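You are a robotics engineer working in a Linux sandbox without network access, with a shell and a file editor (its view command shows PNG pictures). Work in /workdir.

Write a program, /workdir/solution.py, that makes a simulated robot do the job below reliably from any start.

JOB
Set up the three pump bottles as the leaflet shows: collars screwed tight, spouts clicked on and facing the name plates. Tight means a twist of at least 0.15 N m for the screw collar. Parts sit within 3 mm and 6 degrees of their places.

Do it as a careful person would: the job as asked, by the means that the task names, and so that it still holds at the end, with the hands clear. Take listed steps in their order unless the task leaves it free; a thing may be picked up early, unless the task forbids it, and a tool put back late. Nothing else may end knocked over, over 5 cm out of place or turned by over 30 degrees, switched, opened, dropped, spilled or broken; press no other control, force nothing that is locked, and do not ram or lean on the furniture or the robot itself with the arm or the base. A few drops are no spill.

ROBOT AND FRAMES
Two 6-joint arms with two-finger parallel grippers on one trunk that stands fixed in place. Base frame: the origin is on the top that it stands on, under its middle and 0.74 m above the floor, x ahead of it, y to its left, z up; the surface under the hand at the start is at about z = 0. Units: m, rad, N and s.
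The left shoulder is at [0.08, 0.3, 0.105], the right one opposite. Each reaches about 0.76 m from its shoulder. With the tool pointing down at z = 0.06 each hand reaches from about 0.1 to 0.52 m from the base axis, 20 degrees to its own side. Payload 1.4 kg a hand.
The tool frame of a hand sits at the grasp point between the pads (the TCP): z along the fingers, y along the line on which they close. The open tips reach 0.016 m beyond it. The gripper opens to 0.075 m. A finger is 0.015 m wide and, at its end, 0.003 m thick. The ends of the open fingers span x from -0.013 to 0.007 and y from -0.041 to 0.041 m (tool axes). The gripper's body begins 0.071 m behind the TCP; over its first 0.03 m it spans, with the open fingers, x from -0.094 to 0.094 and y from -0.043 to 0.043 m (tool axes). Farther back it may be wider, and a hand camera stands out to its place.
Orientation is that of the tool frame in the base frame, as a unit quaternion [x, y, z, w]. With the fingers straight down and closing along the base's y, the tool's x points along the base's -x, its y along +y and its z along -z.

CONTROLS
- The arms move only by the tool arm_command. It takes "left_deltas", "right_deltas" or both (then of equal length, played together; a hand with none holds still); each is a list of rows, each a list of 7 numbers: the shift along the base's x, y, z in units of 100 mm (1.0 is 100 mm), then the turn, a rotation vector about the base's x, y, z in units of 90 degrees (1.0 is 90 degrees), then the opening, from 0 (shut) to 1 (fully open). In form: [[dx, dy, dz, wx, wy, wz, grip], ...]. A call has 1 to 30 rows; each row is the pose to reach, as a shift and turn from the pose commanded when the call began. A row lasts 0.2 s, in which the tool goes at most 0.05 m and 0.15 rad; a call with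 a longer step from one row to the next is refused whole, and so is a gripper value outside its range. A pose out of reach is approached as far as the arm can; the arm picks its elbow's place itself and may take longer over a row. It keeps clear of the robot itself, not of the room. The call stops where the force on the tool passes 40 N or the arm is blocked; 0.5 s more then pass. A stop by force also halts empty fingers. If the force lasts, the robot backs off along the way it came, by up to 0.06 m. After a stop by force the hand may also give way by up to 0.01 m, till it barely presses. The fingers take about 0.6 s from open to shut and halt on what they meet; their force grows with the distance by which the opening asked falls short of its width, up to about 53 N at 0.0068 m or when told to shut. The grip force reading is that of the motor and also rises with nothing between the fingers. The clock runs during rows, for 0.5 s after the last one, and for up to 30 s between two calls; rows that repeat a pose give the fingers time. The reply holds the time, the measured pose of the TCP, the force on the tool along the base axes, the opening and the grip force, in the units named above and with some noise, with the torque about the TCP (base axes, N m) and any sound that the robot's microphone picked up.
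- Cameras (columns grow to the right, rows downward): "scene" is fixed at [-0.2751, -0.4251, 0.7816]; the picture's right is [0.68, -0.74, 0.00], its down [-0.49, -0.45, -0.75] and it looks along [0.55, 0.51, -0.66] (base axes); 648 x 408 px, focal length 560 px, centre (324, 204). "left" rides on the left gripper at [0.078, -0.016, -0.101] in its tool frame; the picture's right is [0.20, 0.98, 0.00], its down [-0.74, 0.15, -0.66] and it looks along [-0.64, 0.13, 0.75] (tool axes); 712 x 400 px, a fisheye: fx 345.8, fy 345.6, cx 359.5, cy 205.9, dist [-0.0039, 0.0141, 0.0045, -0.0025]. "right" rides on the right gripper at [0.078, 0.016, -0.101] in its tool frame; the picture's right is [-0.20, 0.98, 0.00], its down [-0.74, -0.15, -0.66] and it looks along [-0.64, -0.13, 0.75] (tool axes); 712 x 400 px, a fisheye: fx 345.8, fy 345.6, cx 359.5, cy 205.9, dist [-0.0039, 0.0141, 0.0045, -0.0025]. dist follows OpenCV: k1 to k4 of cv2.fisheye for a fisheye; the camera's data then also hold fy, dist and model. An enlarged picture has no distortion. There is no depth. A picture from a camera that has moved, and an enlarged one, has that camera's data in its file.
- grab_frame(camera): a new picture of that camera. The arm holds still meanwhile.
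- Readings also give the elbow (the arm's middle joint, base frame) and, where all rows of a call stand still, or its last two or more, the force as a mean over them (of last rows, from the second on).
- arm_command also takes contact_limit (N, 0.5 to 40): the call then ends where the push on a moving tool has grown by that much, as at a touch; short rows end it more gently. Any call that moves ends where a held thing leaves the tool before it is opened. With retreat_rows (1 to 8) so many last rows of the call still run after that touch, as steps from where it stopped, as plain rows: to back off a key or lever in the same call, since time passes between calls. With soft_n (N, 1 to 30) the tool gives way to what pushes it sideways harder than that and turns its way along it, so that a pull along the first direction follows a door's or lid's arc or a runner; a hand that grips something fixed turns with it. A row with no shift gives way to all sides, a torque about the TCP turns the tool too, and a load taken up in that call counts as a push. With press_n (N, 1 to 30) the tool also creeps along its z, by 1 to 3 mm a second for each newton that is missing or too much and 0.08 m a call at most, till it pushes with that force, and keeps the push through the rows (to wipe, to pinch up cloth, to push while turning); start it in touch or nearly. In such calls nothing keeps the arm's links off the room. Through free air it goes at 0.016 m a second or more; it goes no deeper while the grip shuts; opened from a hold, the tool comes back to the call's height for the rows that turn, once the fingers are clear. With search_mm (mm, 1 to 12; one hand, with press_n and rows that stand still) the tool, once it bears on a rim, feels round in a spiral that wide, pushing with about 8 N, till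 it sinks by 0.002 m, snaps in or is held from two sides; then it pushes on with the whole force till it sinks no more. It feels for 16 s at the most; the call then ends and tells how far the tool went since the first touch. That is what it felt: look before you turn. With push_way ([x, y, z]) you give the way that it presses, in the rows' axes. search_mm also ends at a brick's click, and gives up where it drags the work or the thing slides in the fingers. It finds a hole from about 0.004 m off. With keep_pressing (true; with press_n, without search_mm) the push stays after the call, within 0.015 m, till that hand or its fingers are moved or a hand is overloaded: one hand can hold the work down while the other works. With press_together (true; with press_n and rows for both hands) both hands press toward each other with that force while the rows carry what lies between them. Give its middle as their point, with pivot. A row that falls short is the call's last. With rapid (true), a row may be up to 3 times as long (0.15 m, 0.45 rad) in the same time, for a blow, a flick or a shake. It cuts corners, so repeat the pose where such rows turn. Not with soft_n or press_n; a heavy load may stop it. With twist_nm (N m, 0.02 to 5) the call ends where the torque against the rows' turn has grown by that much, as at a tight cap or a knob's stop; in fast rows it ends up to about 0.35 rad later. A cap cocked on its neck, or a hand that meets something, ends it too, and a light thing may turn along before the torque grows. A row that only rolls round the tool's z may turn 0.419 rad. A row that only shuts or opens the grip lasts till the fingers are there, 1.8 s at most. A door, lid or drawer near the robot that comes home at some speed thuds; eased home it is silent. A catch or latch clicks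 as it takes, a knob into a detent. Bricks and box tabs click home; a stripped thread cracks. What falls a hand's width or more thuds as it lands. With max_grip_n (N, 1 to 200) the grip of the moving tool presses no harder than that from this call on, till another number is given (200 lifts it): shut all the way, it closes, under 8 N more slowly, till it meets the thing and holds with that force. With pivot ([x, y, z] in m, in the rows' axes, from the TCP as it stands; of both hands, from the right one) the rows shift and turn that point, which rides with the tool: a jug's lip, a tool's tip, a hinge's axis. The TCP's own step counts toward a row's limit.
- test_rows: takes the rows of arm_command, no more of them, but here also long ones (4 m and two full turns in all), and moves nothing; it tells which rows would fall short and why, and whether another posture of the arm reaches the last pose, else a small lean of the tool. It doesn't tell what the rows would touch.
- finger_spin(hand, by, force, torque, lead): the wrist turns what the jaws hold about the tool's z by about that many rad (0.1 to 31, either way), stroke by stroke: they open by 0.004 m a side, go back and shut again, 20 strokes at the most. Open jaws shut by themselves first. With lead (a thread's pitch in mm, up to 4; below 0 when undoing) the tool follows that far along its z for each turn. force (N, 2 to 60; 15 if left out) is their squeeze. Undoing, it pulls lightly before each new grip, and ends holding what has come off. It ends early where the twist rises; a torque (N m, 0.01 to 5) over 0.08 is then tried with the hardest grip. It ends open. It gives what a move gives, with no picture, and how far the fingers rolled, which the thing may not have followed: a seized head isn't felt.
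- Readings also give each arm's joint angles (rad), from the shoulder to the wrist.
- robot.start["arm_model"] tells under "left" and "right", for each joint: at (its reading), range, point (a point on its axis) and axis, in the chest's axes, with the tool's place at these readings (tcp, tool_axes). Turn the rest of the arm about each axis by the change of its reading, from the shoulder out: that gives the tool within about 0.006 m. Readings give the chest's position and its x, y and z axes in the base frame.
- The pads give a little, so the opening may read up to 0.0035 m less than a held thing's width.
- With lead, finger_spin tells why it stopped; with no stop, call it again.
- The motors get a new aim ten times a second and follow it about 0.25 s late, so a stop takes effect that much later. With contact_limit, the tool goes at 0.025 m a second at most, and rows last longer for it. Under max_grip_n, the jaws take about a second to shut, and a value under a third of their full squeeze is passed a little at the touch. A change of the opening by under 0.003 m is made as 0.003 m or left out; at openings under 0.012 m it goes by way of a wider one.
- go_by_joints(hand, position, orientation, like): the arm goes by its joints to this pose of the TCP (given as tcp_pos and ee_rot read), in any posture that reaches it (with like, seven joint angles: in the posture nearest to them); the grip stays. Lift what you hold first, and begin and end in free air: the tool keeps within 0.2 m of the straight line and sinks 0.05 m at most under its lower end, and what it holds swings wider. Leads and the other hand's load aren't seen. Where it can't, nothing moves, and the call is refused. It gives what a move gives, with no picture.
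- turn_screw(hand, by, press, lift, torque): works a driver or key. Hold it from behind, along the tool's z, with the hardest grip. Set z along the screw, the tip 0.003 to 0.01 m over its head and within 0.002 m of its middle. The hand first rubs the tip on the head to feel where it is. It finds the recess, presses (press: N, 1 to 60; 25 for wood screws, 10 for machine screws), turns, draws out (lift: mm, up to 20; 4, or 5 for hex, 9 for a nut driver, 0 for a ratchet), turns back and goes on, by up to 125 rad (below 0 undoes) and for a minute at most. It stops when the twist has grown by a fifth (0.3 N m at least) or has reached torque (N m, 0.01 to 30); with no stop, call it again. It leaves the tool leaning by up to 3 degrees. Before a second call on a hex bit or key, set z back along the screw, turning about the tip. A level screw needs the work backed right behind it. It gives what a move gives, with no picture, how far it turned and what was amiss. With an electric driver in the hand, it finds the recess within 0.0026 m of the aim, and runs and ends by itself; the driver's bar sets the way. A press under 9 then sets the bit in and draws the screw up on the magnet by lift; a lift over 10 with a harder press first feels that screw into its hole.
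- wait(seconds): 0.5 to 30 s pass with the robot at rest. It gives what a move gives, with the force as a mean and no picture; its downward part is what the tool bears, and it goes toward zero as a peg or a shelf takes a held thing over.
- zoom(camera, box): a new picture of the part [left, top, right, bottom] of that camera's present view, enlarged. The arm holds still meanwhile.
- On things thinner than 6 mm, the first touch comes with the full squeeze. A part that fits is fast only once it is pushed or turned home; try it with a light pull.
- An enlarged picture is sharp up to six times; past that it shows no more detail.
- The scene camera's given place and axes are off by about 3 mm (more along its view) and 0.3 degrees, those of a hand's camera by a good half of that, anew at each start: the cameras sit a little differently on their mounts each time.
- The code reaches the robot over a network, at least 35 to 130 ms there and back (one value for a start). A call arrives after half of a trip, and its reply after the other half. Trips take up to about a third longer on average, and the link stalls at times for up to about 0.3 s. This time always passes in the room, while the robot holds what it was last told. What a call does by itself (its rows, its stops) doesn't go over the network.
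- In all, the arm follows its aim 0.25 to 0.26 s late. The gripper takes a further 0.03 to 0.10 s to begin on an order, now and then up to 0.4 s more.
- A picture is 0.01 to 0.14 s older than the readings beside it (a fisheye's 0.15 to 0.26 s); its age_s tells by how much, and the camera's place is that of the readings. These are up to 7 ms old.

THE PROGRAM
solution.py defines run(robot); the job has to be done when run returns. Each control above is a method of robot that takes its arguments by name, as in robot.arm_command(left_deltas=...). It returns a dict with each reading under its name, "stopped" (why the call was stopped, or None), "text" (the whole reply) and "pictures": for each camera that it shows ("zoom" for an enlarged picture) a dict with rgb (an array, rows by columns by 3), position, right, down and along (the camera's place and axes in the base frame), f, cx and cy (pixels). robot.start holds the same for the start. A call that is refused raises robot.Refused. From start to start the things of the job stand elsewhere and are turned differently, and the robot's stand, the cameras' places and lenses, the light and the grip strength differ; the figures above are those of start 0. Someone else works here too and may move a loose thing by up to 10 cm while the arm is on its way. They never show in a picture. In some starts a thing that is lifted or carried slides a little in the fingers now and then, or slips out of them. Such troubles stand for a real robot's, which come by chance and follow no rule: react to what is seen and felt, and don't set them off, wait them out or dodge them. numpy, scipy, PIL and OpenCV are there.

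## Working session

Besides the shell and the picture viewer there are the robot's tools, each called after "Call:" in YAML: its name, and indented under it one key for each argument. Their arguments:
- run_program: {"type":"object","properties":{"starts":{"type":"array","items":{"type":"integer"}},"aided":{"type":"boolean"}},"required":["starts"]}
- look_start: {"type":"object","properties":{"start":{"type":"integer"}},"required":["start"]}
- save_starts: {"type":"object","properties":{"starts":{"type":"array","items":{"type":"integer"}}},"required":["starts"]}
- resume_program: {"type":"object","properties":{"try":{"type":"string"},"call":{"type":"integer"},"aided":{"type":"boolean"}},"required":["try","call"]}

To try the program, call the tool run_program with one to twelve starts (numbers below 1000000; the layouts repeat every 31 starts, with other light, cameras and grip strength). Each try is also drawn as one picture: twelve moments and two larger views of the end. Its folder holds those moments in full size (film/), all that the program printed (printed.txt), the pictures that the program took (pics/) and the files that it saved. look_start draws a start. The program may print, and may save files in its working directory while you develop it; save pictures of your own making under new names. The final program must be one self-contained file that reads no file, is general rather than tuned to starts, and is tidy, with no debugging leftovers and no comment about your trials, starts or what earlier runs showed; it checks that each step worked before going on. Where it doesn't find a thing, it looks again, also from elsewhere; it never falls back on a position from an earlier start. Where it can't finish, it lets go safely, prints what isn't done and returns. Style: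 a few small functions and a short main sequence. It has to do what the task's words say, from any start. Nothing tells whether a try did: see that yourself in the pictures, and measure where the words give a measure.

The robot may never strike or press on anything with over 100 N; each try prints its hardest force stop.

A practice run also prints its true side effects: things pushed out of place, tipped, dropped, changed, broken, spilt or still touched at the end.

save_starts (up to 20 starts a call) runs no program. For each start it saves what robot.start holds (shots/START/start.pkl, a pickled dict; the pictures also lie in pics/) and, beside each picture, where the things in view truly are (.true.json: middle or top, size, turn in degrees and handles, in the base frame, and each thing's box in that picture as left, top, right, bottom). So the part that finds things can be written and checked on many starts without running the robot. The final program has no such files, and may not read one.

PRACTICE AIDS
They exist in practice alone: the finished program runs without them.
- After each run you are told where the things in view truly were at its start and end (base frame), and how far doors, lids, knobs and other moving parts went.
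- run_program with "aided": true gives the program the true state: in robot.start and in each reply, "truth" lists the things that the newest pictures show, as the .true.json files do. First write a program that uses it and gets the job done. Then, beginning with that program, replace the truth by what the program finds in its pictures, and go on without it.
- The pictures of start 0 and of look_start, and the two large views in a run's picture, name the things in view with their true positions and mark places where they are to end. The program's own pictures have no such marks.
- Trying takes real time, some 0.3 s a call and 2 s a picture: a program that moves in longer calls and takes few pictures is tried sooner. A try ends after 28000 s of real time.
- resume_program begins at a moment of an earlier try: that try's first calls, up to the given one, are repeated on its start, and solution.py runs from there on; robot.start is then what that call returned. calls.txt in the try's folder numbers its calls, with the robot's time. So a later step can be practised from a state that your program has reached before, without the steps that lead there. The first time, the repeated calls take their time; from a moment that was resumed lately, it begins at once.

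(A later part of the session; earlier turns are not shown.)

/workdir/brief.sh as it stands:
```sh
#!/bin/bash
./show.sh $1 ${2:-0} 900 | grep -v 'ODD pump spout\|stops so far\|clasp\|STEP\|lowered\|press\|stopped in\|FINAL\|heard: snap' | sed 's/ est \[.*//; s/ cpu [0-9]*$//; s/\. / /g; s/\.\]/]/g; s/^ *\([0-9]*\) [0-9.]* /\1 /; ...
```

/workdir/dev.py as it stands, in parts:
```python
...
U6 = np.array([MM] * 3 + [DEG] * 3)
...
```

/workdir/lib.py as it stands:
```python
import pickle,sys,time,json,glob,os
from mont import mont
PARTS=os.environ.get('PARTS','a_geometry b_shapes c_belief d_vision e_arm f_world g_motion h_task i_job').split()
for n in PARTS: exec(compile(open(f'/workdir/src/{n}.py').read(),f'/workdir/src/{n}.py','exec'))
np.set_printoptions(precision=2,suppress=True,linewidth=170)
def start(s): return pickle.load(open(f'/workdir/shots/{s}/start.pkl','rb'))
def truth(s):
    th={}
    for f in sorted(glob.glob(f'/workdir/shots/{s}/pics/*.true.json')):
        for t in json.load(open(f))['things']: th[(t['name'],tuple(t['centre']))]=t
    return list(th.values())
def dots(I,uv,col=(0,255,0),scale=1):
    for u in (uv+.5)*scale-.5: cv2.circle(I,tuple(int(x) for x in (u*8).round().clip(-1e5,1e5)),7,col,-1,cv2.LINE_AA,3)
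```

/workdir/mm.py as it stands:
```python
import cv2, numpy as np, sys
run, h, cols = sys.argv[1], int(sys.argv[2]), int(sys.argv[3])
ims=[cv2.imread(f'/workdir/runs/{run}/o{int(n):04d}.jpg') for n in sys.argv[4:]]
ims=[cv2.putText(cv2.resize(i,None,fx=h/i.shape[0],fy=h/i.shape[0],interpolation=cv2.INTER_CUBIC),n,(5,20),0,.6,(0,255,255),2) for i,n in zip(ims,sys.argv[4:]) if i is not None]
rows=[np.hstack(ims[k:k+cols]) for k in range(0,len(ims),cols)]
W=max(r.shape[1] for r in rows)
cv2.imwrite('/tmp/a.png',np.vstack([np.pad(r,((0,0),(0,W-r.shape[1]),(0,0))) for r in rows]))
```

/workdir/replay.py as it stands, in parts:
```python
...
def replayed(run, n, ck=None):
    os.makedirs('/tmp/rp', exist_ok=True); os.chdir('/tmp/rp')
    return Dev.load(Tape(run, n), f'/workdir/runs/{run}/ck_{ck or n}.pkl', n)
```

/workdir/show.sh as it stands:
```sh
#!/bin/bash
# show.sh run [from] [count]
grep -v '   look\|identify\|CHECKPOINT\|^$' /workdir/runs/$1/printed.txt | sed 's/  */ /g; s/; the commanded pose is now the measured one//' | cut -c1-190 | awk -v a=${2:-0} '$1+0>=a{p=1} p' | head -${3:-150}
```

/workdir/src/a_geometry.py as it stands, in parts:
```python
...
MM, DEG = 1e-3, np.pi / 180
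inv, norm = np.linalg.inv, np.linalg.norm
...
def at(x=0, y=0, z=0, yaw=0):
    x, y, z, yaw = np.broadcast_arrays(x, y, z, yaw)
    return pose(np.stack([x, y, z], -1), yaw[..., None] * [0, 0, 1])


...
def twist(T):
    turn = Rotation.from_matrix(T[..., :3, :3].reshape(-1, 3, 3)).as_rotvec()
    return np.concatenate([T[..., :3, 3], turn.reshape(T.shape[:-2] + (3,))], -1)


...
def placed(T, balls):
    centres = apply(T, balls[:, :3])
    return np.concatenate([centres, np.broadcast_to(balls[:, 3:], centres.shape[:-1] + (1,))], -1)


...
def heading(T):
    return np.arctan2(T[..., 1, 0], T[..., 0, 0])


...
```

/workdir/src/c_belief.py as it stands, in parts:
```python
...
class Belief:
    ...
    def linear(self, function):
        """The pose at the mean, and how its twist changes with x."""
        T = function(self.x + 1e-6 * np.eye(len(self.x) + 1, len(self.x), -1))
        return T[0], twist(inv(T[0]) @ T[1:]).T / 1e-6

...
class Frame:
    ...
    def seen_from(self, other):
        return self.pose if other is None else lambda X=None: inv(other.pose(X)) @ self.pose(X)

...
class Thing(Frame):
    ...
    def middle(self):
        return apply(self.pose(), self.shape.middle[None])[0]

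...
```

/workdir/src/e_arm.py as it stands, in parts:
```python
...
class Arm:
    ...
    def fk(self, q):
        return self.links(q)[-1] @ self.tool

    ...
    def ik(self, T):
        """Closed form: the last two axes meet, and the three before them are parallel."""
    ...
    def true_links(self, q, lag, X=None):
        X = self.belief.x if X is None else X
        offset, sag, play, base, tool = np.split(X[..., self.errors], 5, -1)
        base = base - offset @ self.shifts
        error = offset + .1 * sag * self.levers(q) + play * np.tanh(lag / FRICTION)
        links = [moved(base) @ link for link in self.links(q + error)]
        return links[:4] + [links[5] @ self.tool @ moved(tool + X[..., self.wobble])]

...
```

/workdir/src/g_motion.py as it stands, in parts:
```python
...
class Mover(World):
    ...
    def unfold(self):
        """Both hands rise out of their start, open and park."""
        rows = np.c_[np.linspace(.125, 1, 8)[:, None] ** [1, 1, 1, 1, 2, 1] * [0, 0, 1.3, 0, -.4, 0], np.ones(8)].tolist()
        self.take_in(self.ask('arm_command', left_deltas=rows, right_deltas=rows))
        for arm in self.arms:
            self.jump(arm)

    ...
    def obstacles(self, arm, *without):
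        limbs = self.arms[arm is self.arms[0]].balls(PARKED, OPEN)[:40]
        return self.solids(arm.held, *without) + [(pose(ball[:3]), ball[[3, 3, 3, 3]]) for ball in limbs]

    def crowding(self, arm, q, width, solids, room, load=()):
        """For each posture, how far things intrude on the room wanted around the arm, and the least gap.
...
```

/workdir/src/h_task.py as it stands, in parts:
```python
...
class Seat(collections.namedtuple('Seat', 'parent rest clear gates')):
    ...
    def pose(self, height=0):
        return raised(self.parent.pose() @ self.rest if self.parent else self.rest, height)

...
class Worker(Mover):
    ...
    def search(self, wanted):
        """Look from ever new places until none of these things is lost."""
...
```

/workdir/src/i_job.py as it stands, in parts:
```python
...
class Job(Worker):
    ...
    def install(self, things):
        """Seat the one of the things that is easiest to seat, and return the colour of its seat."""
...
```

```bash
cd /workdir && cat > t_34.py <<'E'
from replay import *
w=replayed('041_start34',554)
_route=Mover.route
def route(s,arm,goal):
    path=_route(s,arm,goal)
    if arm.held:
        load=[placed(arm.held.seen_from(arm)(), arm.held.shape.balls)]; solids=s.obstacles(arm)
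        log=s.robot.r.L[s.robot.n+1][2]['right_deltas']; T0=arm.fk(arm.command)
        T=np.array([pose(T0[:3,3]+np.array(r[:3])/10)@pose(turn=np.array(r[3:6])*90*DEG)@pose(turn=twist(T0)[3:]) for r in log]); q=arm.ik(T)
        c,g,b=s.crowding(arm,q,arm.width,solids,.018,load)
        print('logged rows'); 
        for k in range(len(q)): print(k,arm.true_links(q[k],0)[-1][:3,3]/MM, q[k]/DEG, 'gap %.1f crowd %.1f'%(g[k]/MM,c[k]))
        print('goal',arm.true_links(goal,0)[-1][:3,3]/MM, [ (t.middle()/MM) for t in s.spouts])
        c,g,b=s.crowding(arm,path,arm.width,solids,.018,load); print('replanned gaps',(g/MM).round()[::2])
        raise SystemExit
    return path
Mover.route=route
w.install(w.plates)
E
timeout 500 python3 t_34.py 2>&1 | grep -v look
```

```text
 554    0.0 PICK name plate [453.  33.   8.] right tilt 47 cpu 1
   [555 arm_command] 
   [558 arm_command] 
   [560 arm_command] 
   [562 arm_command] 
   [564 arm_command] 
   [565 arm_command] 
   [566 arm_command] 
 566 1088.9   clasp [-2.6 -0.2 -1.7 -2.  -1.8  1.1] w 43.2
   [567 arm_command] 
logged rows
0 [443.62  30.97 122.6 ] [ 44.55  20.76  87.74  26.85 106.93  39.27] gap 30.5 crowd 0.0
1 [442.06  29.74 149.86] [ 44.55  17.49  87.73  26.82 106.93  39.27] gap 37.7 crowd 0.0
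2 [435.35   9.53 174.88] [ 43.24  10.66  92.8   24.74 106.22  37.43] gap 48.5 crowd 0.0
3 [422.57 -20.88 199.1 ] [ 41.43   2.36  98.49  24.29 105.7   35.88] gap 46.4 crowd 0.0
4 [406.44 -52.68 219.1 ] [ 39.5   -6.42 104.51  23.82 105.16  34.23] gap 51.7 crowd 0.0
5 [387.07 -85.39 234.08] [ 37.45 -15.79 110.94  23.31 104.58  32.48] gap 49.8 crowd 0.0
6 [ 364.74 -118.4   243.06] [ 35.24 -25.92 117.89  22.77 103.95  30.58] gap 47.4 crowd 0.0
7 [ 339.8  -151.09  245.46] [ 32.8  -37.17 125.51  22.17 103.26  28.5 ] gap 47.9 crowd 0.0
8 [ 313.74 -182.28  239.13] [ 30.08 -49.79 134.05  21.51 102.48  26.17] gap 47.3 crowd 0.0
9 [ 289.22 -210.5   222.22] [ 26.95 -64.27 143.85  20.75 101.59  23.5 ] gap 29.7 crowd 0.0
10 [ 281.61 -224.92  189.4 ] [ 24.42 -72.07 151.81  20.15 100.87  21.32] gap 11.6 crowd 0.7
11 [ 290.36 -221.04  163.21] [ 24.42 -64.81 151.81  20.17 100.86  21.32] gap 10.9 crowd 2.3
12 [ 296.01 -218.59  136.02] [ 24.42 -57.55 151.81  20.21 100.86  21.31] gap 16.4 crowd 0.1
13 [ 298.46 -217.59  108.28] [ 24.42 -50.29 151.81  20.25 100.85  21.31] gap 12.8 crowd 0.9
14 [ 298.29 -217.74   89.7 ] [ 24.42 -45.45 151.82  20.29 100.85  21.31] gap 12.7 crowd 0.6
15 [ 297.67 -218.06   80.44] [ 24.42 -43.03 151.82  20.3  100.85  21.31] gap 9.9 crowd 2.4
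16 [ 297.67 -218.06   80.44] [ 24.42 -43.03 151.82  20.3  100.85  21.31] gap 9.9 crowd 2.4
17 [ 297.67 -218.06   80.44] [ 24.42 -43.03 151.82  20.3  100.85  21.31] gap 9.9 crowd 2.4
18 [ 297.67 -218.06   80.44] [ 24.42 -43.03 151.82  20.3  100.85  21.31] gap 9.9 crowd 2.4
goal [ 296.53 -218.53   85.09] [array([353.05, -68.27, 154.49]), array([ 354.03, -217.78,  154.94]), array([ 353.13, -143.33,  154.73])]
replanned gaps [30. 32. 37. 45. 44. 45. 46. 45. 46. 48. 49. 46. 45. 45. 45. 47. 47. 44. 43. 43. 44. 44. 45. 46. 47. 48. 45. 43. 39. 35. 31. 28. 26. 25. 24. 23. 19. 12. 11. 13. 15. 18. 17. 16. 14. 15.]
```

```bash
cd /workdir && ./brief.sh 041_start41 | grep -v ODD | awk '/PICK spout/{p=1} /PICK name/{p=0} p' | cut -c1-130 | head -90
```

```text
478 PICK spout [215 -269 0] right tilt 20
498 lined [0 0] [0.7 0.1 3.9 0 0 -0.1] | [336 -164 164] foot 152 yaw -91 tilt 1
506 lined [0 0] [0.5 0.2 4.5 -0.1 -0.5 1.2] | [337 -164 165] foot 153 yaw -90 tilt 1
508 entered [-2 0.1 -8.9 1.3 -2.5 1.2] | [340 -164 152] foot 140 yaw -90 tilt 2
515 SITS spout [-0.9 0.3 -0.7 0 -0.6 0.1] | [339 -165 149] foot 138 yaw -90 tilt 0
515 PICK spout [448 -193 0] right tilt 20
536 lined [0 0] [0.6 0.3 5.4 -0.5 0 -1.2] | [337 -91 165] foot 153 yaw -92 tilt 1
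538 entered [-1.5 -1.1 -9.5 1 -1.1 -1.3] | [339 -89 150] foot 139 yaw -92 tilt 1
545 SITS spout [-1 -1 -0.6 -0 -0.4 -1.5] | [339 -89 149] foot 138 yaw -92 tilt 0
545 PICK spout [354 -343 0] right tilt 30
567 lined [0 0] [0.5 0.5 4.7 -0.4 -0.2 0.3] | [340 -15 163] foot 151 yaw -89 tilt 1
575 lined [0 0] [0.1 0.4 4.7 0 0.6 -0.6] | [339 -14 162] foot 151 yaw -90 tilt 1
586 lined [1 0] [-0.2 0.7 4.4 -0.3 0.9 -1 ] | [340 -14 162] foot 150 yaw -90 tilt 1
594 lined [-1 0] [1.1 -0.2 4.9 -1.7 -0 -0.8] | [338 -14 162] foot 150 yaw -90 tilt 3
606 lined [0 1] [0.4 -0.6 2.8 0.9 0.1 -0.3] | [339 -13 160] foot 148 yaw -89 tilt 1
612 lined [0 -1] [0.4 1.3 4.7 0.9 -0 0.1] | [339 -15 162] foot 150 yaw -89 tilt 2
621 lined [2 0] [-1.8 1.3 3.3 0.4 0.8 0.2] | [341 -15 161] foot 149 yaw -89 tilt 1
633 lined [-2 0] [2.5 0.2 3.4 0.2 -0.8 0.3] | [337 -14 161] foot 149 yaw -89 tilt 2
644 lined [1 1] [-0.3 -0.2 4.4 -0.8 -0.2 -0.4] | [339 -13 162] foot 150 yaw -89 tilt 3
658 lined [-1 -1] [1.8 1.5 2.8 1.1 0.5 0.1] | [337 -15 162] foot 150 yaw -89 tilt 2
670 lined [1 -1] [-0.6 1.9 4.6 -0.1 0.5 -1.5] | [340 -15 162] foot 149 yaw -90 tilt 2
682 lined [-1 1] [1.5 -0.8 3.5 0.2 0.7 0.1] | [337 -13 162] foot 149 yaw -89 tilt 3
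685 entered [-9.2 -0.4 4.2 2.4 4 -0.6] | [348 -12 160] foot 148 yaw -89 tilt 2
Trouble: the spout does not go in
685 RECOVER ['run:1621', 'insist:1711', 'install:1512', 'enter:1689']
694 lined [0 0] [0.5 0.5 5.5 0.5 -0.1 -0 ] | [339 -14 163] foot 150 yaw -89 tilt 3
709 lined [0 0] [0.4 -0.3 2.8 -0.1 1.1 -0.5] | [339 -13 160] foot 148 yaw -89 tilt 3
717 lined [1 0] [-0.9 1 5.1 0 1.1 -0.2] | [340 -15 162] foot 151 yaw -89 tilt 2
723 lined [-1 0] [1.3 0.5 4 2.1 0.2 0.1] | [338 -13 161] foot 149 yaw -89 tilt 2
731 lined [0 1] [0.2 -0.4 5.7 -0.3 1.2 -0.9] | [339 -13 162] foot 150 yaw -90 tilt 3
740 lined [0 -1] [0.4 1.7 3.7 -0 0.2 -0.5] | [339 -15 161] foot 148 yaw -89 tilt 4
749 lined [2 0] [-1.9 0.5 2.8 -0.5 1.5 -1.1] | [341 -14 159] foot 148 yaw -90 tilt 3
760 lined [-2 0] [1.8 0 3.2 -0.6 -0.5 1.1] | [338 -14 160] foot 148 yaw -88 tilt 3
769 lined [1 1] [-1 0.1 4.4 1.1 0.5 -0.1] | [340 -14 161] foot 149 yaw -89 tilt 2
779 lined [-1 -1] [1.4 1.1 3.5 -0.3 0.3 -1 ] | [338 -15 161] foot 148 yaw -90 tilt 3
790 lined [1 -1] [-0.7 1.8 2.3 1 0.5 0.5] | [340 -16 159] foot 147 yaw -88 tilt 2
798 lined [-1 1] [0.9 -0.9 5.1 0.4 0.5 -0.1] | [338 -13 162] foot 150 yaw -89 tilt 3
801 entered [-8.1 -1 3.6 2.4 3 -0.7] | [347 -12 160] foot 148 yaw -89 tilt 2
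Trouble: the spout does not go in
801 RECOVER ['run:1621', 'insist:1711', 'install:1512', 'enter:1689']
810 lined [0 0] [-0.2 0.6 3.9 1.4 -0.3 -0.4] | [339 -14 161] foot 149 yaw -89 tilt 2
822 lined [0 0] [0.9 0.7 5 1.1 0.5 -1.2] | [338 -14 162] foot 149 yaw -90 tilt 4
831 lined [1 0] [-1.1 1.1 5 -1.1 0.7 0.3] | [340 -15 162] foot 149 yaw -88 tilt 5
845 lined [-1 0] [1.1 0.3 5.6 -0.3 0.7 -0.4] | [338 -14 163] foot 150 yaw -89 tilt 3
854 lined [0 1] [0.1 -0.1 5.9 0.7 0.4 -0.2] | [339 -13 163] foot 150 yaw -89 tilt 3
862 lined [0 -1] [0.7 1.4 3.2 -0.7 0.1 -1 ] | [338 -15 161] foot 148 yaw -90 tilt 4
865 entered [-2 2.5 -5.9 0.9 0.1 -1.5] | [341 -16 151] foot 139 yaw -90 tilt 3
872 SITS spout [0.1 1 -0 0 -0.2 -1.7] | [340 -16 149] foot 138 yaw -90 tilt 0
```

```bash
cd /workdir && for r in 32 40; do ./brief.sh 041_start$r | grep -B2 -A7 'Trouble' | cut -c1-140; echo; done; for r in 39 42; do ./brief.sh 041_start$r | grep -B6 -A8 'Trouble' | grep -v ODD | cut -c1-140; echo; done
```

```text
284 stroke l 120 True Tz [0.09 0.3 0.44] left -11 gap -0.2 grip 53 | [354 35 109] foot 101 yaw 47 tilt 0
286 PICK collar [207 -102 -0] right tilt 20
Trouble: the collar is not where it was
290 RECOVER ['insist:1711', 'install:1512', 'pick:1682', 'approach:1285']
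 ODD screw collar [163 -137 8] foot 0 yaw -92 tilt 0 off 56
297 PICK collar [162 -138 0] right tilt 20
313 lined [0 0] [0.4 0.1 5.1 0.2 -0.4 0.9] | [354 -115 147] foot 138 yaw -134 tilt 1
315 entered [0.8 0.3 -9.1 -2.5 -0.1 1.2] | [355 -115 132] foot 124 yaw -134 tilt 2
321 lined [0 0] [0.1 -0.7 6.3 -0.3 0.1 -0.5] | [354 -115 128] foot 120 yaw -136 tilt 1
324 entered [1.3 0.2 -6.7 -1.9 0.8 -0.2] | [355 -115 115] foot 106 yaw -136 tilt 1

180 SITS pump [-1.4 -0.5 0.2 0.2 0.2 0 ] | [302 -65 86] foot 24 yaw 31 tilt 0
180 PICK collar [25 114 0] left tilt 20
Trouble: the collar is not where it was
183 RECOVER ['insist:1711', 'install:1512', 'pick:1682', 'approach:1285']
 ODD screw collar [-46 137 8] foot 0 yaw 2 tilt 0 off 75
190 PICK collar [-49 137 -0] left tilt 20
212 lined [0 0] [0.3 1 5 -0.5 -0.5 -0.1] | [303 86 146] foot 138 yaw 18 tilt 0
214 entered [-0.8 1.2 -8.3 2 1.3 -0.4] | [303 85 133] foot 124 yaw 18 tilt 2
217 lined [0 0] [0.1 -0.3 5.1 -0 -0 2 ] | [303 84 127] foot 119 yaw 19 tilt 0
219 entered [-0.3 -0.4 -5.8 2.5 1.3 2.3] | [304 84 117] foot 108 yaw 19 tilt 2

694 LEAN 0.3 [-6.5 0.3 0.6 -0 12.2 -1.1] | [303 136 38] foot 22 yaw -91 tilt 0
694 PICK name plate [361 228 8] left tilt 47
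710 lined [0 0] [0.3 -0.7 4.6 -0.7 -0.1 1.3] | [304 60 54] foot 38 yaw -89 tilt 2
713 entered [-0.5 0.5 -6.6 0.7 0.9 1.5] | [304 61 43] foot 26 yaw -89 tilt 3
719 SITS name plate [0.8 -0.6 0.4 -0.1 0 -0.6] | [304 59 38] foot 22 yaw -90 tilt 5
724 LEAN 2.4 [-0.1 -0.4 0.1 -0 4.5 -0.1] | [304 59 38] foot 22 yaw -90 tilt 5
Trouble: the name plate leans
724 RECOVER ['<module>:75', 'run:1770', 'assemble:1585', 'insist:1572']
724 PICK name plate [300 55 22] left tilt 52
745 lined [0 0] [0.5 -0.4 4 -0.4 -0.1 1.8] | [304 60 53] foot 37 yaw -90 tilt 2
747 entered [-0.1 0.6 -5.3 1 0.6 2.1] | [303 61 44] foot 28 yaw -89 tilt 3
753 SITS name plate [-0.1 0.8 0.1 0.1 0 -0.8] | [303 61 38] foot 22 yaw -91 tilt 0
758 LEAN 0.1 [-2.6 0.8 0.1 0.1 4.5 -1 ] | [303 61 38] foot 22 yaw -91 tilt 0
758 PICK name plate [483 240 7] left tilt 47
781 lined [0 0] [0.5 -1 5 -0.6 0.1 1.2] | [303 -16 54] foot 38 yaw -89 tilt 1

741 PICK name plate [417 52 8] right tilt 47
757 SLID name plate [3 0.2 0.3 -0.1 -0 -1.9] | [417 53 66] foot 50 yaw -76 tilt 1
763 lined [0 0] [0.3 0.8 5.1 0.1 0 0.4] | [302 -64 55] foot 39 yaw -90 tilt 6
765 entered [-1.1 -0.7 -6 -1.3 1 0.4] | [302 -65 44] foot 27 yaw -90 tilt 5
771 SITS name plate [-1.3 -0.4 -0.4 0 -0 -0.5] | [302 -66 38] foot 22 yaw -90 tilt 7
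775 LEAN 3.3 [-0 0.1 0.1 0 -5.9 0.1] | [302 -66 38] foot 22 yaw -90 tilt 7
Trouble: the name plate leans
775 RECOVER ['<module>:75', 'run:1770', 'assemble:1585', 'insist:1572']
775 PICK name plate [302 -65 22] right tilt 47
794 lined [0 0] [0 0.5 2 -0.1 0.3 -1.2] | [303 -65 52] foot 35 yaw -90 tilt 1
805 lined [0 0] [0.8 0.7 5 0.8 -1 0 ] | [303 -65 55] foot 38 yaw -88 tilt 1
808 entered [0.6 -0.6 -6.1 -0.5 -0.3 -0.5] | [303 -66 44] foot 28 yaw -88 tilt 1
814 SITS name plate [-0.2 0.1 -0.1 -0.1 -0.3 1.4] | [303 -65 38] foot 22 yaw -88 tilt 0
818 LEAN 0.0 [0.6 0.5 -0 -0 -1 1.5] | [303 -65 38] foot 22 yaw -88 tilt 0
The three pump bottles are set up.
```

```bash
cd /workdir && awk '$1+0>=558{p=1} $1+0>=590{exit} p' runs/041_start41/printed.txt | sed 's/  */ /g' | cut -c1-150 | grep -v 'ODD pump spout'; python3 - <<'E'
import pickle, numpy as np
np.set_printoptions(precision=1, suppress=True, linewidth=200)
log=pickle.load(open('/workdir/runs/041_start41/log.pkl','rb'))
for n,name,k,r in log:
    if 560<=n<=600 or 860<=n<=872:
        t=[t for t in r.get('truth',[]) if t['name'] in('pump spout','white pump','blue square bottle') and abs(t['centre'][1]+.015)<.02]
        print(n,name[:4],len(k.get('right_deltas',[])),*( [np.array(r['right_tcp_pos'])*1e3,np.array(r['right_ft_force']).round()] if name=='arm_command' else []),*[(x['name'][:2],(np.array(x['centre'])*1e3).round().astype(int).tolist(),x['tilt']) for x in t] if name=='arm_command' else '')
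E
```

```text
 558 look r w [-0.4 -0.1 0. -0.1 -0.2 -0.1] tr80 fi81 fi86 tr87 ~tr87 tr87 ra77 ~ra77 ra77 bo81 bo72 bo94 pu67 co82 co86 co79 sp87 sp84 sp79 na87 na89
 559 look r z [ 0.2 0. 0.1 0. -0. 0.1] fi82 fi89 tr88 ra93 bo96 bo93 bo78 co73 co75 sp61 sp72 ~sp73 sp72 na89 na87
 561 look s z pu27? co82 sp81
 562 look r z [-0.1 -0. -0.2 0.1 -0.2 0.1] fi80 fi86 tr76 ra90 bo88 bo84 co77 co86 sp55 sp70 ~sp77 sp70 na87 na91
 564 look r z [ 0.1 0.2 0.2 -0. -0. 0. ] fi74 fi89 tr93 ra89 bo93 bo93 bo76 co84 co78 sp59 sp70 ~sp71 sp70 na91 na91
 566 look r z [ 0.1 0. 0.1 -0. -0. 0. ] fi76 fi89 tr90 ra90 bo93 bo95 bo88 co80 co78 sp60 sp68 ~sp68 sp68 na92 na91
 567 1077.0 lined [0. 0.] [ 0.5 0.5 4.7 -0.4 -0.2 0.3] | TRUE [340. -15. 163.] foot 151 yaw -89 tilt 1 est [356. -18.]
 570 look r z [ 0.4 0.4 0.1 -0. -0.1 0.1] fi80 fi86 tr85 ra94 bo100 bo91 bo36? co88 sp53 sp72 ~sp79 sp72 na0? na87 na92
 572 look s z pu26? co86 sp80
 573 look r z [-1. -0.1 -0.1 0.1 -0.1 -0.1] fi76 fi87 tr91 ra91 bo100 bo91 bo70 co74 co85 sp58 sp70 ~sp75 sp70 na0? na87 na92
 575 look r z [ 0.7 -0.1 0.2 -0. 0.1 -0. ] fi76 fi87 tr89 ra90 bo100 bo87 bo70 co76 co80 sp54 sp71 ~sp73 sp71 na91 na87
 575 1087.4 lined [0. 0.] [ 0.1 0.4 4.7 0. 0.6 -0.6] | TRUE [339. -14. 162.] foot 151 yaw -90 tilt 1 est [356. -18.]
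 578 look r z [ 1.2 0.9 0.3 -0.1 0.1 0.2] fi76 fi88 tr80 ra91 bo100 bo81 bo32? co87 sp53 sp83 ~sp88 sp83 na66 na87
 580 look s z pu35? co86 sp82
 581 look r z [-1.3 -0.6 -0.1 0.2 -0.3 -0. ] fi78 fi87 tr86 ra92 bo91 bo58 co53 co85 sp49! sp70 ~sp73 sp70 na92 na91
 583 look r z [ 0.7 -0.1 -0.1 -0. 0.1 -0.1] fi80 fi86 tr95 ra91 bo100 bo93 bo62 co76 co82 sp57 sp73 ~sp78 sp73 na91 na89
 586 look r z [-0.6 -0.1 -0.2 -0. -0.1 0. ] fi76 fi87 tr78 ra89 bo93 bo93 bo59 co80 co87 sp56 sp72 ~sp75 sp72 na91 na93
 586 1103.4 lined [1. 0.] [-0.2 0.7 4.4 -0.3 0.9 -1. ] | TRUE [340. -14. 162.] foot 150 yaw -90 tilt 1 est [356. -18.]
 589 look r z [ 0.6 0.5 0.1 -0.1 0. 0.1] fi85 fi87 tr92 ra93 bo100 bo95 bo20? co88 sp52 sp87 ~sp86 sp87 na68 na89
560 arm_ 7 [345.6  -2.1 180.7] [2. 9. 3.] ('bl', [354, -15, 60], 0) ('wh', [354, -15, 86], 0) ('pu', [341, -13, 163], 1)
561 zoom 0
562 zoom 0
563 arm_ 5 [344.8  -4.3 180.8] [2. 5. 0.] ('bl', [354, -15, 60], 0) ('wh', [354, -15, 86], 0) ('pu', [340, -15, 163], 1)
564 zoom 0
565 arm_ 5 [344.6  -4.1 180.9] [2. 6. 1.] ('bl', [354, -15, 60], 0) ('wh', [354, -15, 86], 0) ('pu', [340, -15, 163], 1)
566 zoom 0
567 arm_ 5 [344.2  -3.3 180.5] [ 1.  5. -0.] ('bl', [354, -15, 60], 0) ('wh', [354, -15, 86], 0) ('pu', [339, -15, 162], 1)
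568 arm_ 8 [346.   -3.  174.3] [-4. -3.  3.] ('bl', [354, -15, 60], 0) ('wh', [354, -15, 86], 0) ('pu', [341, -15, 158], 1)
569 arm_ 8 [348.8  -3.2 174.4] [-4. -3.  4.] ('bl', [355, -16, 61], 2) ('wh', [356, -15, 87], 2) ('pu', [344, -15, 159], 1)
570 zoom 0
571 arm_ 7 [342.2  -0.5 179.2] [ 1. -0. -4.] ('bl', [354, -16, 60], 0) ('wh', [354, -15, 86], 0) ('pu', [339, -14, 161], 1)
572 zoom 0
573 zoom 0
574 arm_ 5 [342.7  -1.5 180.7] [ 3.  3. -1.] ('bl', [354, -16, 60], 0) ('wh', [354, -15, 86], 0) ('pu', [339, -14, 162], 1)
575 zoom 0
576 arm_ 8 [344.6  -1.2 175.1] [-2. -6.  1.] ('bl', [354, -16, 60], 0) ('wh', [354, -15, 86], 0) ('pu', [342, -15, 159], 1)
577 arm_ 8 [348.9  -1.  174.8] [-4. -9.  2.] ('bl', [356, -16, 61], 2) ('wh', [357, -16, 87], 2) ('pu', [347, -14, 159], 3)
578 zoom 0
579 arm_ 9 [344.1  -0.3 180.3] [2. 7. 4.] ('bl', [354, -16, 60], 0) ('wh', [353, -16, 86], 0) ('pu', [339, -11, 162], 1)
580 zoom 0
581 zoom 0
582 arm_ 5 [345.4  -3.7 180.7] [2. 7. 2.] ('bl', [354, -16, 60], 0) ('wh', [353, -16, 86], 0) ('pu', [341, -15, 163], 1)
583 zoom 0
584 arm_ 5 [345.2  -3.9 180.5] [3. 8. 2.] ('bl', [354, -16, 60], 0) ('wh', [353, -16, 86], 0) ('pu', [340, -15, 162], 1)
585 arm_ 5 [344.5  -3.5 179.5] [ 0.  2. -2.] ('bl', [354, -16, 60], 0) ('wh', [353, -16, 86], 0) ('pu', [340, -14, 162], 1)
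586 zoom 0
587 arm_ 8 [347.1  -3.8 174.9] [-3. -6.  1.] ('bl', [354, -16, 60], 1) ('wh', [354, -16, 86], 1) ('pu', [342, -15, 159], 0)
588 arm_ 8 [351.3  -3.6 175.3] [-4. -7.  2.] ('bl', [356, -16, 61], 3) ('wh', [357, -16, 87], 3) ('pu', [347, -15, 159], 2)
589 zoom 0
590 arm_ 8 [345.   -2.5 179.6] [-1.  1. -3.] ('bl', [354, -16, 60], 0) ('wh', [353, -16, 86], 0) ('pu', [340, -14, 162], 2)
591 zoom 0
592 zoom 0
593 arm_ 5 [343.7  -2.9 180.4] [ 2.  4. -1.] ('bl', [354, -16, 60], 0) ('wh', [353, -16, 86], 0) ('pu', [338, -14, 162], 3)
594 zoom 0
595 arm_ 8 [347.1  -2.  176.3] [-4. -6. -1.] ('bl', [355, -16, 61], 2) ('wh', [356, -16, 87], 2) ('pu', [342, -13, 160], 1)
596 arm_ 8 [350.8  -1.8 176.2] [-3. -4.  5.] ('bl', [357, -16, 61], 3) ('wh', [358, -16, 87], 3) ('pu', [346, -13, 160], 0)
597 zoom 0
598 arm_ 7 [341.2   0.5 181.8] [3. 5. 0.] ('bl', [354, -16, 60], 0) ('wh', [353, -16, 86], 0) ('pu', [338, -13, 164], 2)
599 zoom 0
600 zoom 0
860 zoom 0
861 arm_ 5 [343.4  -4.9 178.8] [2. 6. 1.] ('bl', [354, -16, 60], 0) ('wh', [354, -16, 86], 0) ('pu', [338, -15, 161], 4)
862 zoom 0
863 arm_ 8 [345.4  -4.7 168.2] [-2. -2.  1.] ('bl', [354, -16, 60], 0) ('wh', [354, -16, 86], 0) ('pu', [341, -16, 151], 3)
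864 arm_ 8 [345.9  -4.8 168. ] [-2. -3.  1.] ('bl', [354, -16, 60], 0) ('wh', [355, -16, 86], 0) ('pu', [341, -16, 151], 3)
865 zoom 0
866 arm_ 6 [342.6  -3.8 165. ] [-1. -1.  9.] ('bl', [354, -16, 60], 0) ('wh', [354, -16, 86], 0) ('pu', [340, -16, 151], 3)
867 arm_ 6 [341.2  -3.7 163.3] [ 0. -0. 14.] ('bl', [354, -16, 60], 0) ('wh', [354, -16, 86], 0) ('pu', [340, -16, 150], 3)
868 arm_ 6 [340.1  -3.3 161. ] [ 0. -1. 18.] ('bl', [354, -16, 60], 0) ('wh', [354, -16, 86], 0) ('pu', [340, -16, 150], 3)
869 arm_ 4 [343.2  -4.  165.6] [2. 3. 7.] ('bl', [354, -16, 60], 0) ('wh', [354, -16, 86], 0) ('pu', [340, -16, 150], 2)
870 arm_ 1 [338.9  -5.9 157.3] [-0. -1.  2.] ('bl', [354, -16, 60], 0) ('wh', [354, -16, 86], 0) ('pu', [340, -16, 149], 0)
871 arm_ 9 [339.8  -7.7 200.4] [-2. -7. -6.] ('bl', [354, -16, 60], 0) ('wh', [354, -16, 86], 0) ('pu', [340, -16, 149], 0)
872 grab 0
```

```bash
cd /workdir && ls runs/041_start41/o05[6-7]*.jpg | tr '\n' ' '; python3 mm.py 041_start41 380 4 560 562 567 569 570 572 575 578
```

```text
runs/041_start41/o0561.jpg runs/041_start41/o0562.jpg runs/041_start41/o0564.jpg runs/041_start41/o0566.jpg runs/041_start41/o0570.jpg runs/041_start41/o0572.jpg runs/041_start41/o0573.jpg runs/041_start41/o0575.jpg runs/041_start41/o0578.jpg [ WARN:0@0.007] global loadsave.cpp:275 findDecoder imread_('/workdir/runs/041_start41/o0560.jpg'): can't open/read file: check file path/integrity
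[ WARN:0@0.010] global loadsave.cpp:275 findDecoder imread_('/workdir/runs/041_start41/o0567.jpg'): can't open/read file: check file path/integrity
[ WARN:0@0.011] global loadsave.cpp:275 findDecoder imread_('/workdir/runs/041_start41/o0569.jpg'): can't open/read file: check file path/integrity
```

View /tmp/a.png

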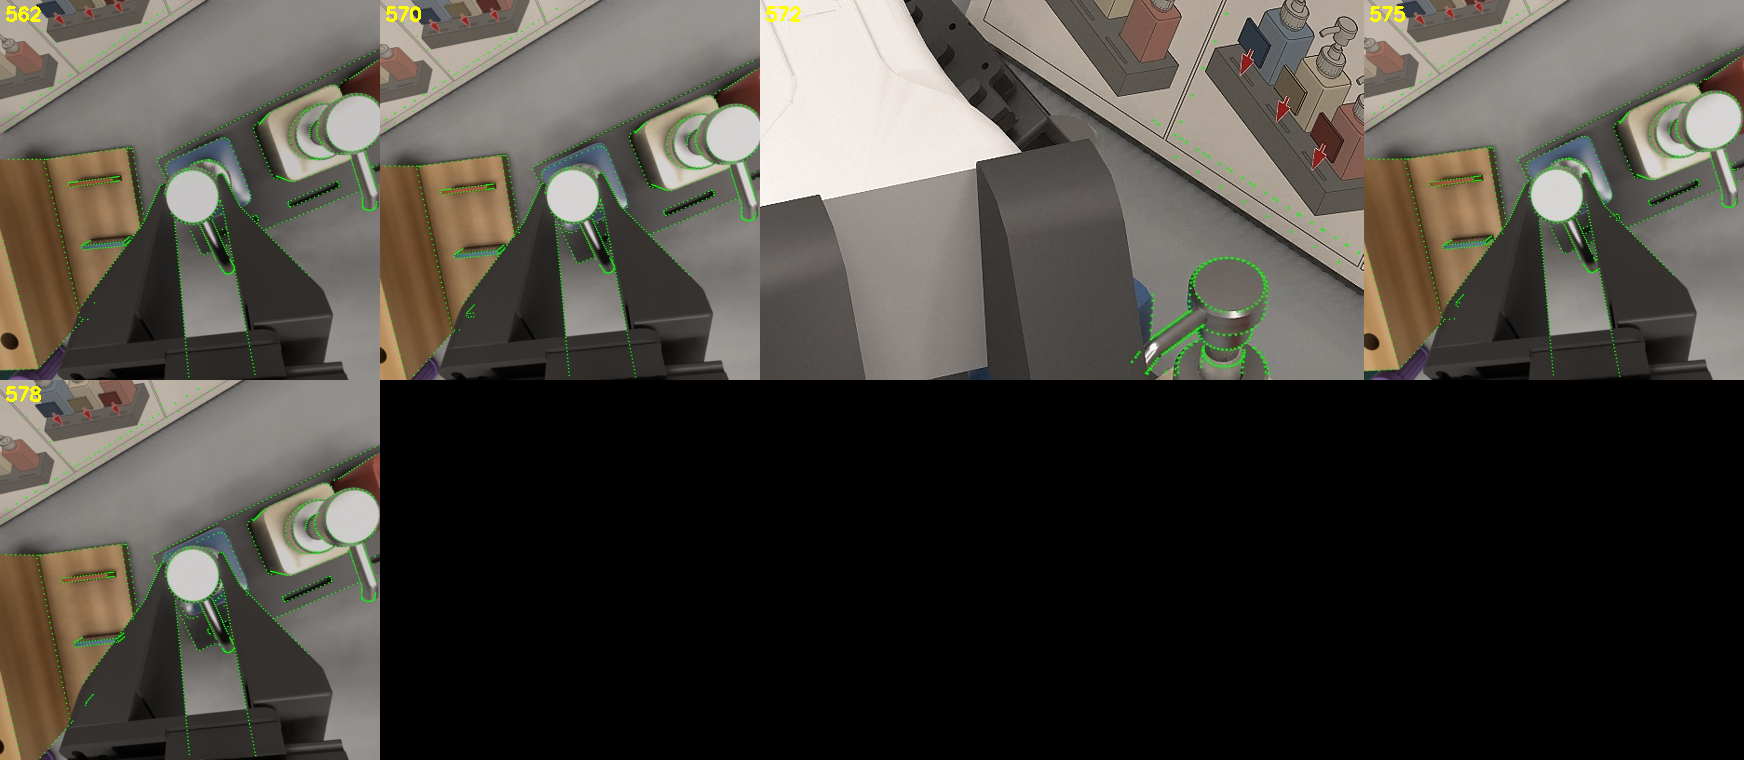

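```bash
cd /workdir && cat > t_tries.py <<'E'
import sys,glob,re,collections
C=collections.defaultdict(list)
for run in sys.argv[1:]:
  for d in sorted(glob.glob(f'/workdir/runs/{run}*')):
    kind=None;n=0;g=0
    for l in open(d+'/printed.txt'):
        m=re.search(r'PICK (\w+)',l)
        if m: kind=m[1];n=0;g=0; arm=('left' in l and 'L' or 'R')+l.split('tilt')[1].split()[0]
        if ' lined ' in l: n+=1
        if ' entered ' in l:
            C[kind+str(g if kind=='collar' else '')].append((n,d.split('start')[-1],arm)); n=0; g+=1
for k,v in C.items(): print(k,len(v),sorted(collections.Counter(x[0] for x in v).items()),[x for x in v if x[0]>2])
E
python3 t_tries.py 035 041; grep -l 'search_mm' *.py old/* -r | head
```

```text
bottle 65 [(1, 64), (2, 1)] []
pump 63 [(0, 1), (1, 62)] []
collar0 60 [(1, 60)] []
collar1 60 [(1, 60)] []
spout 63 [(1, 49), (2, 8), (3, 2), (6, 1), (12, 3)] [(12, '10', 'R30'), (3, '10', 'R20'), (3, '33', 'R20'), (12, '41', 'R30'), (12, '41', 'R30'), (6, '41', 'R30')]
name 73 [(0, 2), (1, 64), (2, 5), (7, 2)] [(7, '13', 'R47'), (7, '39', 'L47')]
```

```bash
cd /workdir && cat > t_41.py <<'E'
from replay import *
w=replayed('041_start41',545)
_sink=Mover.sink; cnt=[0]
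def sink(s,arm,depth):
    q,c,T=arm.q.copy(),arm.command.copy(),arm.held.pose()
    seat=s.target.pose(.01); P=s.belief.linear(lambda X: inv(s.target.parent.pose(X)@at(z=.124))@arm.held.pose(X))
    _sink(s,arm,depth)
    print(s.robot.n,'lag0',((c-q)/DEG).round(2),'dq',((arm.q-q)/DEG).round(2),'foot0',((T-seat)[:3,3]/MM).round(1),'foot1',((arm.held.pose()-seat)[:3,3]/MM).round(1),'sd',(np.sqrt(np.diag(P[1]@s.belief.P@P[1].T))/U6).round(1)[:5])
    cnt[0]+=1
    if cnt[0]==1:
        print('q',q/DEG,'head',heading(arm.pose())/DEG)
        for th in s.bottles+s.pumps+s.collars+s.spouts: print(th.name,twist(th.pose())/U6)
    if cnt[0]>11: raise SystemExit
Mover.sink=sink
w.install(w.spouts)
E
timeout 500 python3 t_41.py 2>&1 | grep -v 'look\|arm_command'
```

```text
 545    0.0 PICK spout [ 354. -343.    0.] right tilt 30 cpu 1
 553 1050.8   clasp [-0.8  0.2  0.5 -0.4  0.   0.3] w 24.4
 567 1077.0   lined [0. 0.] [ 0.5  0.5  4.7 -0.4 -0.2  0.3] | TRUE [340. -15. 163.] foot 151 yaw -89 tilt 1 est [356. -18.]
568 lag0 [-0.27 -1.14 -0.12  0.11 -0.68 -0.66] dq [ 0.02  1.07  0.11 -0.08  0.69 -0.03] foot0 [-0.5 -0.5  4.7] foot1 [ 1.3 -0.9  0.4] sd [0.2 0.4 0.3 0.9 0.4]
q [  61.95   15.77   83.51   69.66  116.29 -107.48] head -14.485975534456108
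bottle [ 355.86 -168.42    7.76   -0.15    0.1    87.05]
bottle [355.93 -93.31   8.04  -0.19   0.17  87.84]
bottle [356.85 -18.16   7.63   0.02   0.14 177.83]
pump [356.64 -18.54  22.67  -0.37  -0.24 -46.57]
pump [355.35 -93.89  24.3   -0.05  -0.04 -46.41]
pump [ 355.62 -167.82   24.26   -0.03   -0.09   -3.09]
collar [356.66 -18.28 100.45   0.45   0.51 177.83]
collar [ 355.68 -168.08  100.65   -0.25    1.21   87.05]
collar [356.   -93.47 100.58  -0.18   1.33  90.24]
spout [355.87 -92.82 138.5   -0.68  -0.58 177.07]
spout [ 355.49 -167.73  138.37    1.68   -0.22  179.2 ]
spout [357.81 -18.55 147.03  -0.08   1.86 179.86]
569 lag0 [-0.28  1.87 -0.21  0.06 -0.81 -0.24] dq [ 0.02  0.4  -0.01 -0.28  1.23 -0.02] foot0 [ 1.3 -0.9  0.4] foot1 [ 4.6 -1.1  0.7] sd [0.3 0.4 0.4 0.9 0.4]
 575 1087.4   lined [0. 0.] [ 0.1  0.4  4.7  0.   0.6 -0.6] | TRUE [339. -14. 162.] foot 151 yaw -90 tilt 1 est [356. -18.]
576 lag0 [ 0.24 -1.26 -0.6   0.32  0.99  0.37] dq [ 0.17  1.12  0.14 -0.07  1.21  0.01] foot0 [-0.1 -0.4  4.7] foot1 [ 1.9 -0.7  1.5] sd [0.2 0.4 0.3 0.9 0.4]
577 lag0 [ 0.07  1.83 -0.43  0.13 -0.66  0.13] dq [ 0.15  1.09 -0.47  0.11  2.21 -0.14] foot0 [ 1.9 -0.7  1.5] foot1 [ 6.5 -0.4  1.9] sd [0.3 0.4 0.4 0.9 0.4]
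 586 1103.4   lined [1. 0.] [-0.2  0.7  4.4 -0.3  0.9 -1. ] | TRUE [340. -14. 162.] foot 150 yaw -90 tilt 1 est [356. -18.]
587 lag0 [-0.37 -1.31 -0.06 -0.02 -0.93  0.26] dq [-0.02  0.95  0.1  -0.12  1.03 -0.1 ] foot0 [ 0.2 -0.7  4.4] foot1 [ 3.  -1.7  1.7] sd [0.2 0.3 0.3 0.8 0.4]
588 lag0 [-0.34  1.95 -0.18  0.04 -1.25  0.2 ] dq [ 0.    0.6  -0.11 -0.46  1.67 -0.11] foot0 [ 3.  -1.7  1.7] foot1 [ 7.9 -1.6  2.4] sd [0.3 0.4 0.4 0.8 0.4]
 594 1114.9   lined [-1.  0.] [ 1.1 -0.2  4.9 -1.7 -0.  -0.8] | TRUE [338. -14. 162.] foot 150 yaw -90 tilt 3 est [355. -18.]
595 lag0 [-0.29 -1.28 -0.34  0.13 -0.62  0.62] dq [ 0.05  1.02  0.05 -0.46  1.27 -0.03] foot0 [-1.1  0.2  4.9] foot1 [2.6 0.6 2.7] sd [0.2 0.4 0.3 0.9 0.4]
596 lag0 [-0.34  1.95 -0.24  0.44 -1.37  0.28] dq [-0.06  0.67 -0.35 -0.14  1.23 -0.11] foot0 [2.6 0.6 2.7] foot1 [6.9 0.5 3. ] sd [0.3 0.4 0.4 0.9 0.4]
 606 1132.3   lined [0. 1.] [ 0.4 -0.6  2.8  0.9  0.1 -0.3] | TRUE [339. -13. 160.] foot 148 yaw -89 tilt 1 est [356. -17.]
607 lag0 [ 0.11  0.71 -0.17 -0.   -0.75  0.61] dq [ 0.19  0.57  0.05 -0.29  1.4  -0.07] foot0 [-0.4  0.7  2.8] foot1 [1.9 1.5 2.4] sd [0.2 0.4 0.3 0.9 0.4]
608 lag0 [-0.08  2.09 -0.17  0.23 -1.55  0.31] dq [ 0.    0.79 -0.14 -0.34  1.93 -0.04] foot0 [1.9 1.5 2.4] foot1 [7.2 1.1 2.6] sd [0.3 0.4 0.4 0.9 0.4]
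 612 1140.9   lined [ 0. -1.] [ 0.4  1.3  4.7  0.9 -0.   0.1] | TRUE [339. -15. 162.] foot 150 yaw -89 tilt 2 est [356. -19.]
613 lag0 [-0.36 -1.47  0.86 -0.12 -0.92 -0.67] dq [-0.04  0.98  0.37 -0.33  1.06 -0.11] foot0 [-0.4 -1.3  4.7] foot1 [ 2.6 -2.5  0.6] sd [0.2 0.4 0.4 1.1 0.5]
614 lag0 [-0.32  1.96 -0.07  0.21 -1.28 -0.15] dq [ 0.    0.54 -0.16 -0.37  1.43  0.03] foot0 [ 2.6 -2.5  0.6] foot1 [ 6.9 -2.4  1.3] sd [0.3 0.4 0.4 1.1 0.5]
 614 1146.7   entered [-6.9  2.4  1.2  2.8  1.8 -0.2] | TRUE [339. -15. 162.] foot 150 yaw -89 tilt 2 est [363. -19.]
```

```bash
cd /workdir && cat > t_tries2.py <<'E'
import sys,glob,re,collections,pickle,numpy as np
rows=[]
for run in sys.argv[2:]:
  for d in sorted(glob.glob(f'/workdir/runs/{run}*')):
    try: L={e[0]:e for e in pickle.load(open(d+'/log.pkl','rb'))}
    except Exception: continue
    kind=None;n=0
    for l in open(d+'/printed.txt'):
        m=re.search(r'PICK (\w+)',l)
        if m: kind=m[1];n=0; arm='left' if 'left' in l else 'right'; tilt=int(l.split('tilt')[1].split()[0])
        if ' lined ' in l and kind==sys.argv[1]:
            n+=1
            if n==1:
                k=int(l.split()[0])
                while arm+'_joint angles' not in L[k][3]: k-=1
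                q=np.degrees(L[k][3][arm+'_joint angles']); first=l.split('] [')[1].split(']')[0]
        if ' entered ' in l and kind==sys.argv[1]:
            rows.append((tilt,round(abs(q[5]-90)),n,d.split('/')[-1])); n=0
T=collections.defaultdict(list)
for t,q5,n,d in sorted(rows): T[t].append(f'{q5}:{n}')
for t in T: print(t,' '.join(T[t]))
E
python3 t_tries2.py spout 03 041; echo; python3 t_tries2.py name 035 041
```

```text
15 11:1 12:1
20 1:1 1:1 1:1 1:1 1:1 2:1 2:1 2:1 2:1 2:1 2:2 3:1 3:1 3:1 3:1 3:1 3:1 3:2 3:2 4:1 4:1 4:1 4:1 4:3 5:1 5:2 6:1 6:1 6:1 6:1 6:1 6:1 6:3 7:1 7:1 7:2 7:2 8:1 8:1 8:1 8:1 9:1 9:2 10:1 10:1 10:1 11:1 12:1 13:1 15:1 16:1
30 6:1 7:1 7:1 7:2 7:2 8:1 9:1 9:1 10:1 10:1 10:2 12:1 13:1 14:1 14:2 15:1 17:1 17:1 18:1 18:1 19:1 19:1 19:1 19:1 22:1 22:1 23:1 25:1 26:6 26:12 26:12 26:12
42 33:1 33:1

0 8:1
10 6:1 6:1 9:1
47 1:7 7:1 10:1 13:1 15:1 15:1 18:2 22:1 24:1 25:1 26:0 26:0 26:1 26:1 28:1 31:1 31:2 32:1 33:1 33:1 35:1 36:2 37:1 37:1 37:1 38:1 38:1 39:1 39:1 40:1 40:1 40:1 41:1 41:1 41:1 42:1 42:1 42:1 42:1 42:1 42:1 42:1 42:2 43:1 43:1 43:1 43:2 43:7 44:1 44:1 44:1 44:1 44:1 44:1 44:1 44:1 44:1 45:1 45:1 45:1 46:1 46:1 46:1 46:1 47:1 48:1
52 43:1 44:1 48:1
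```

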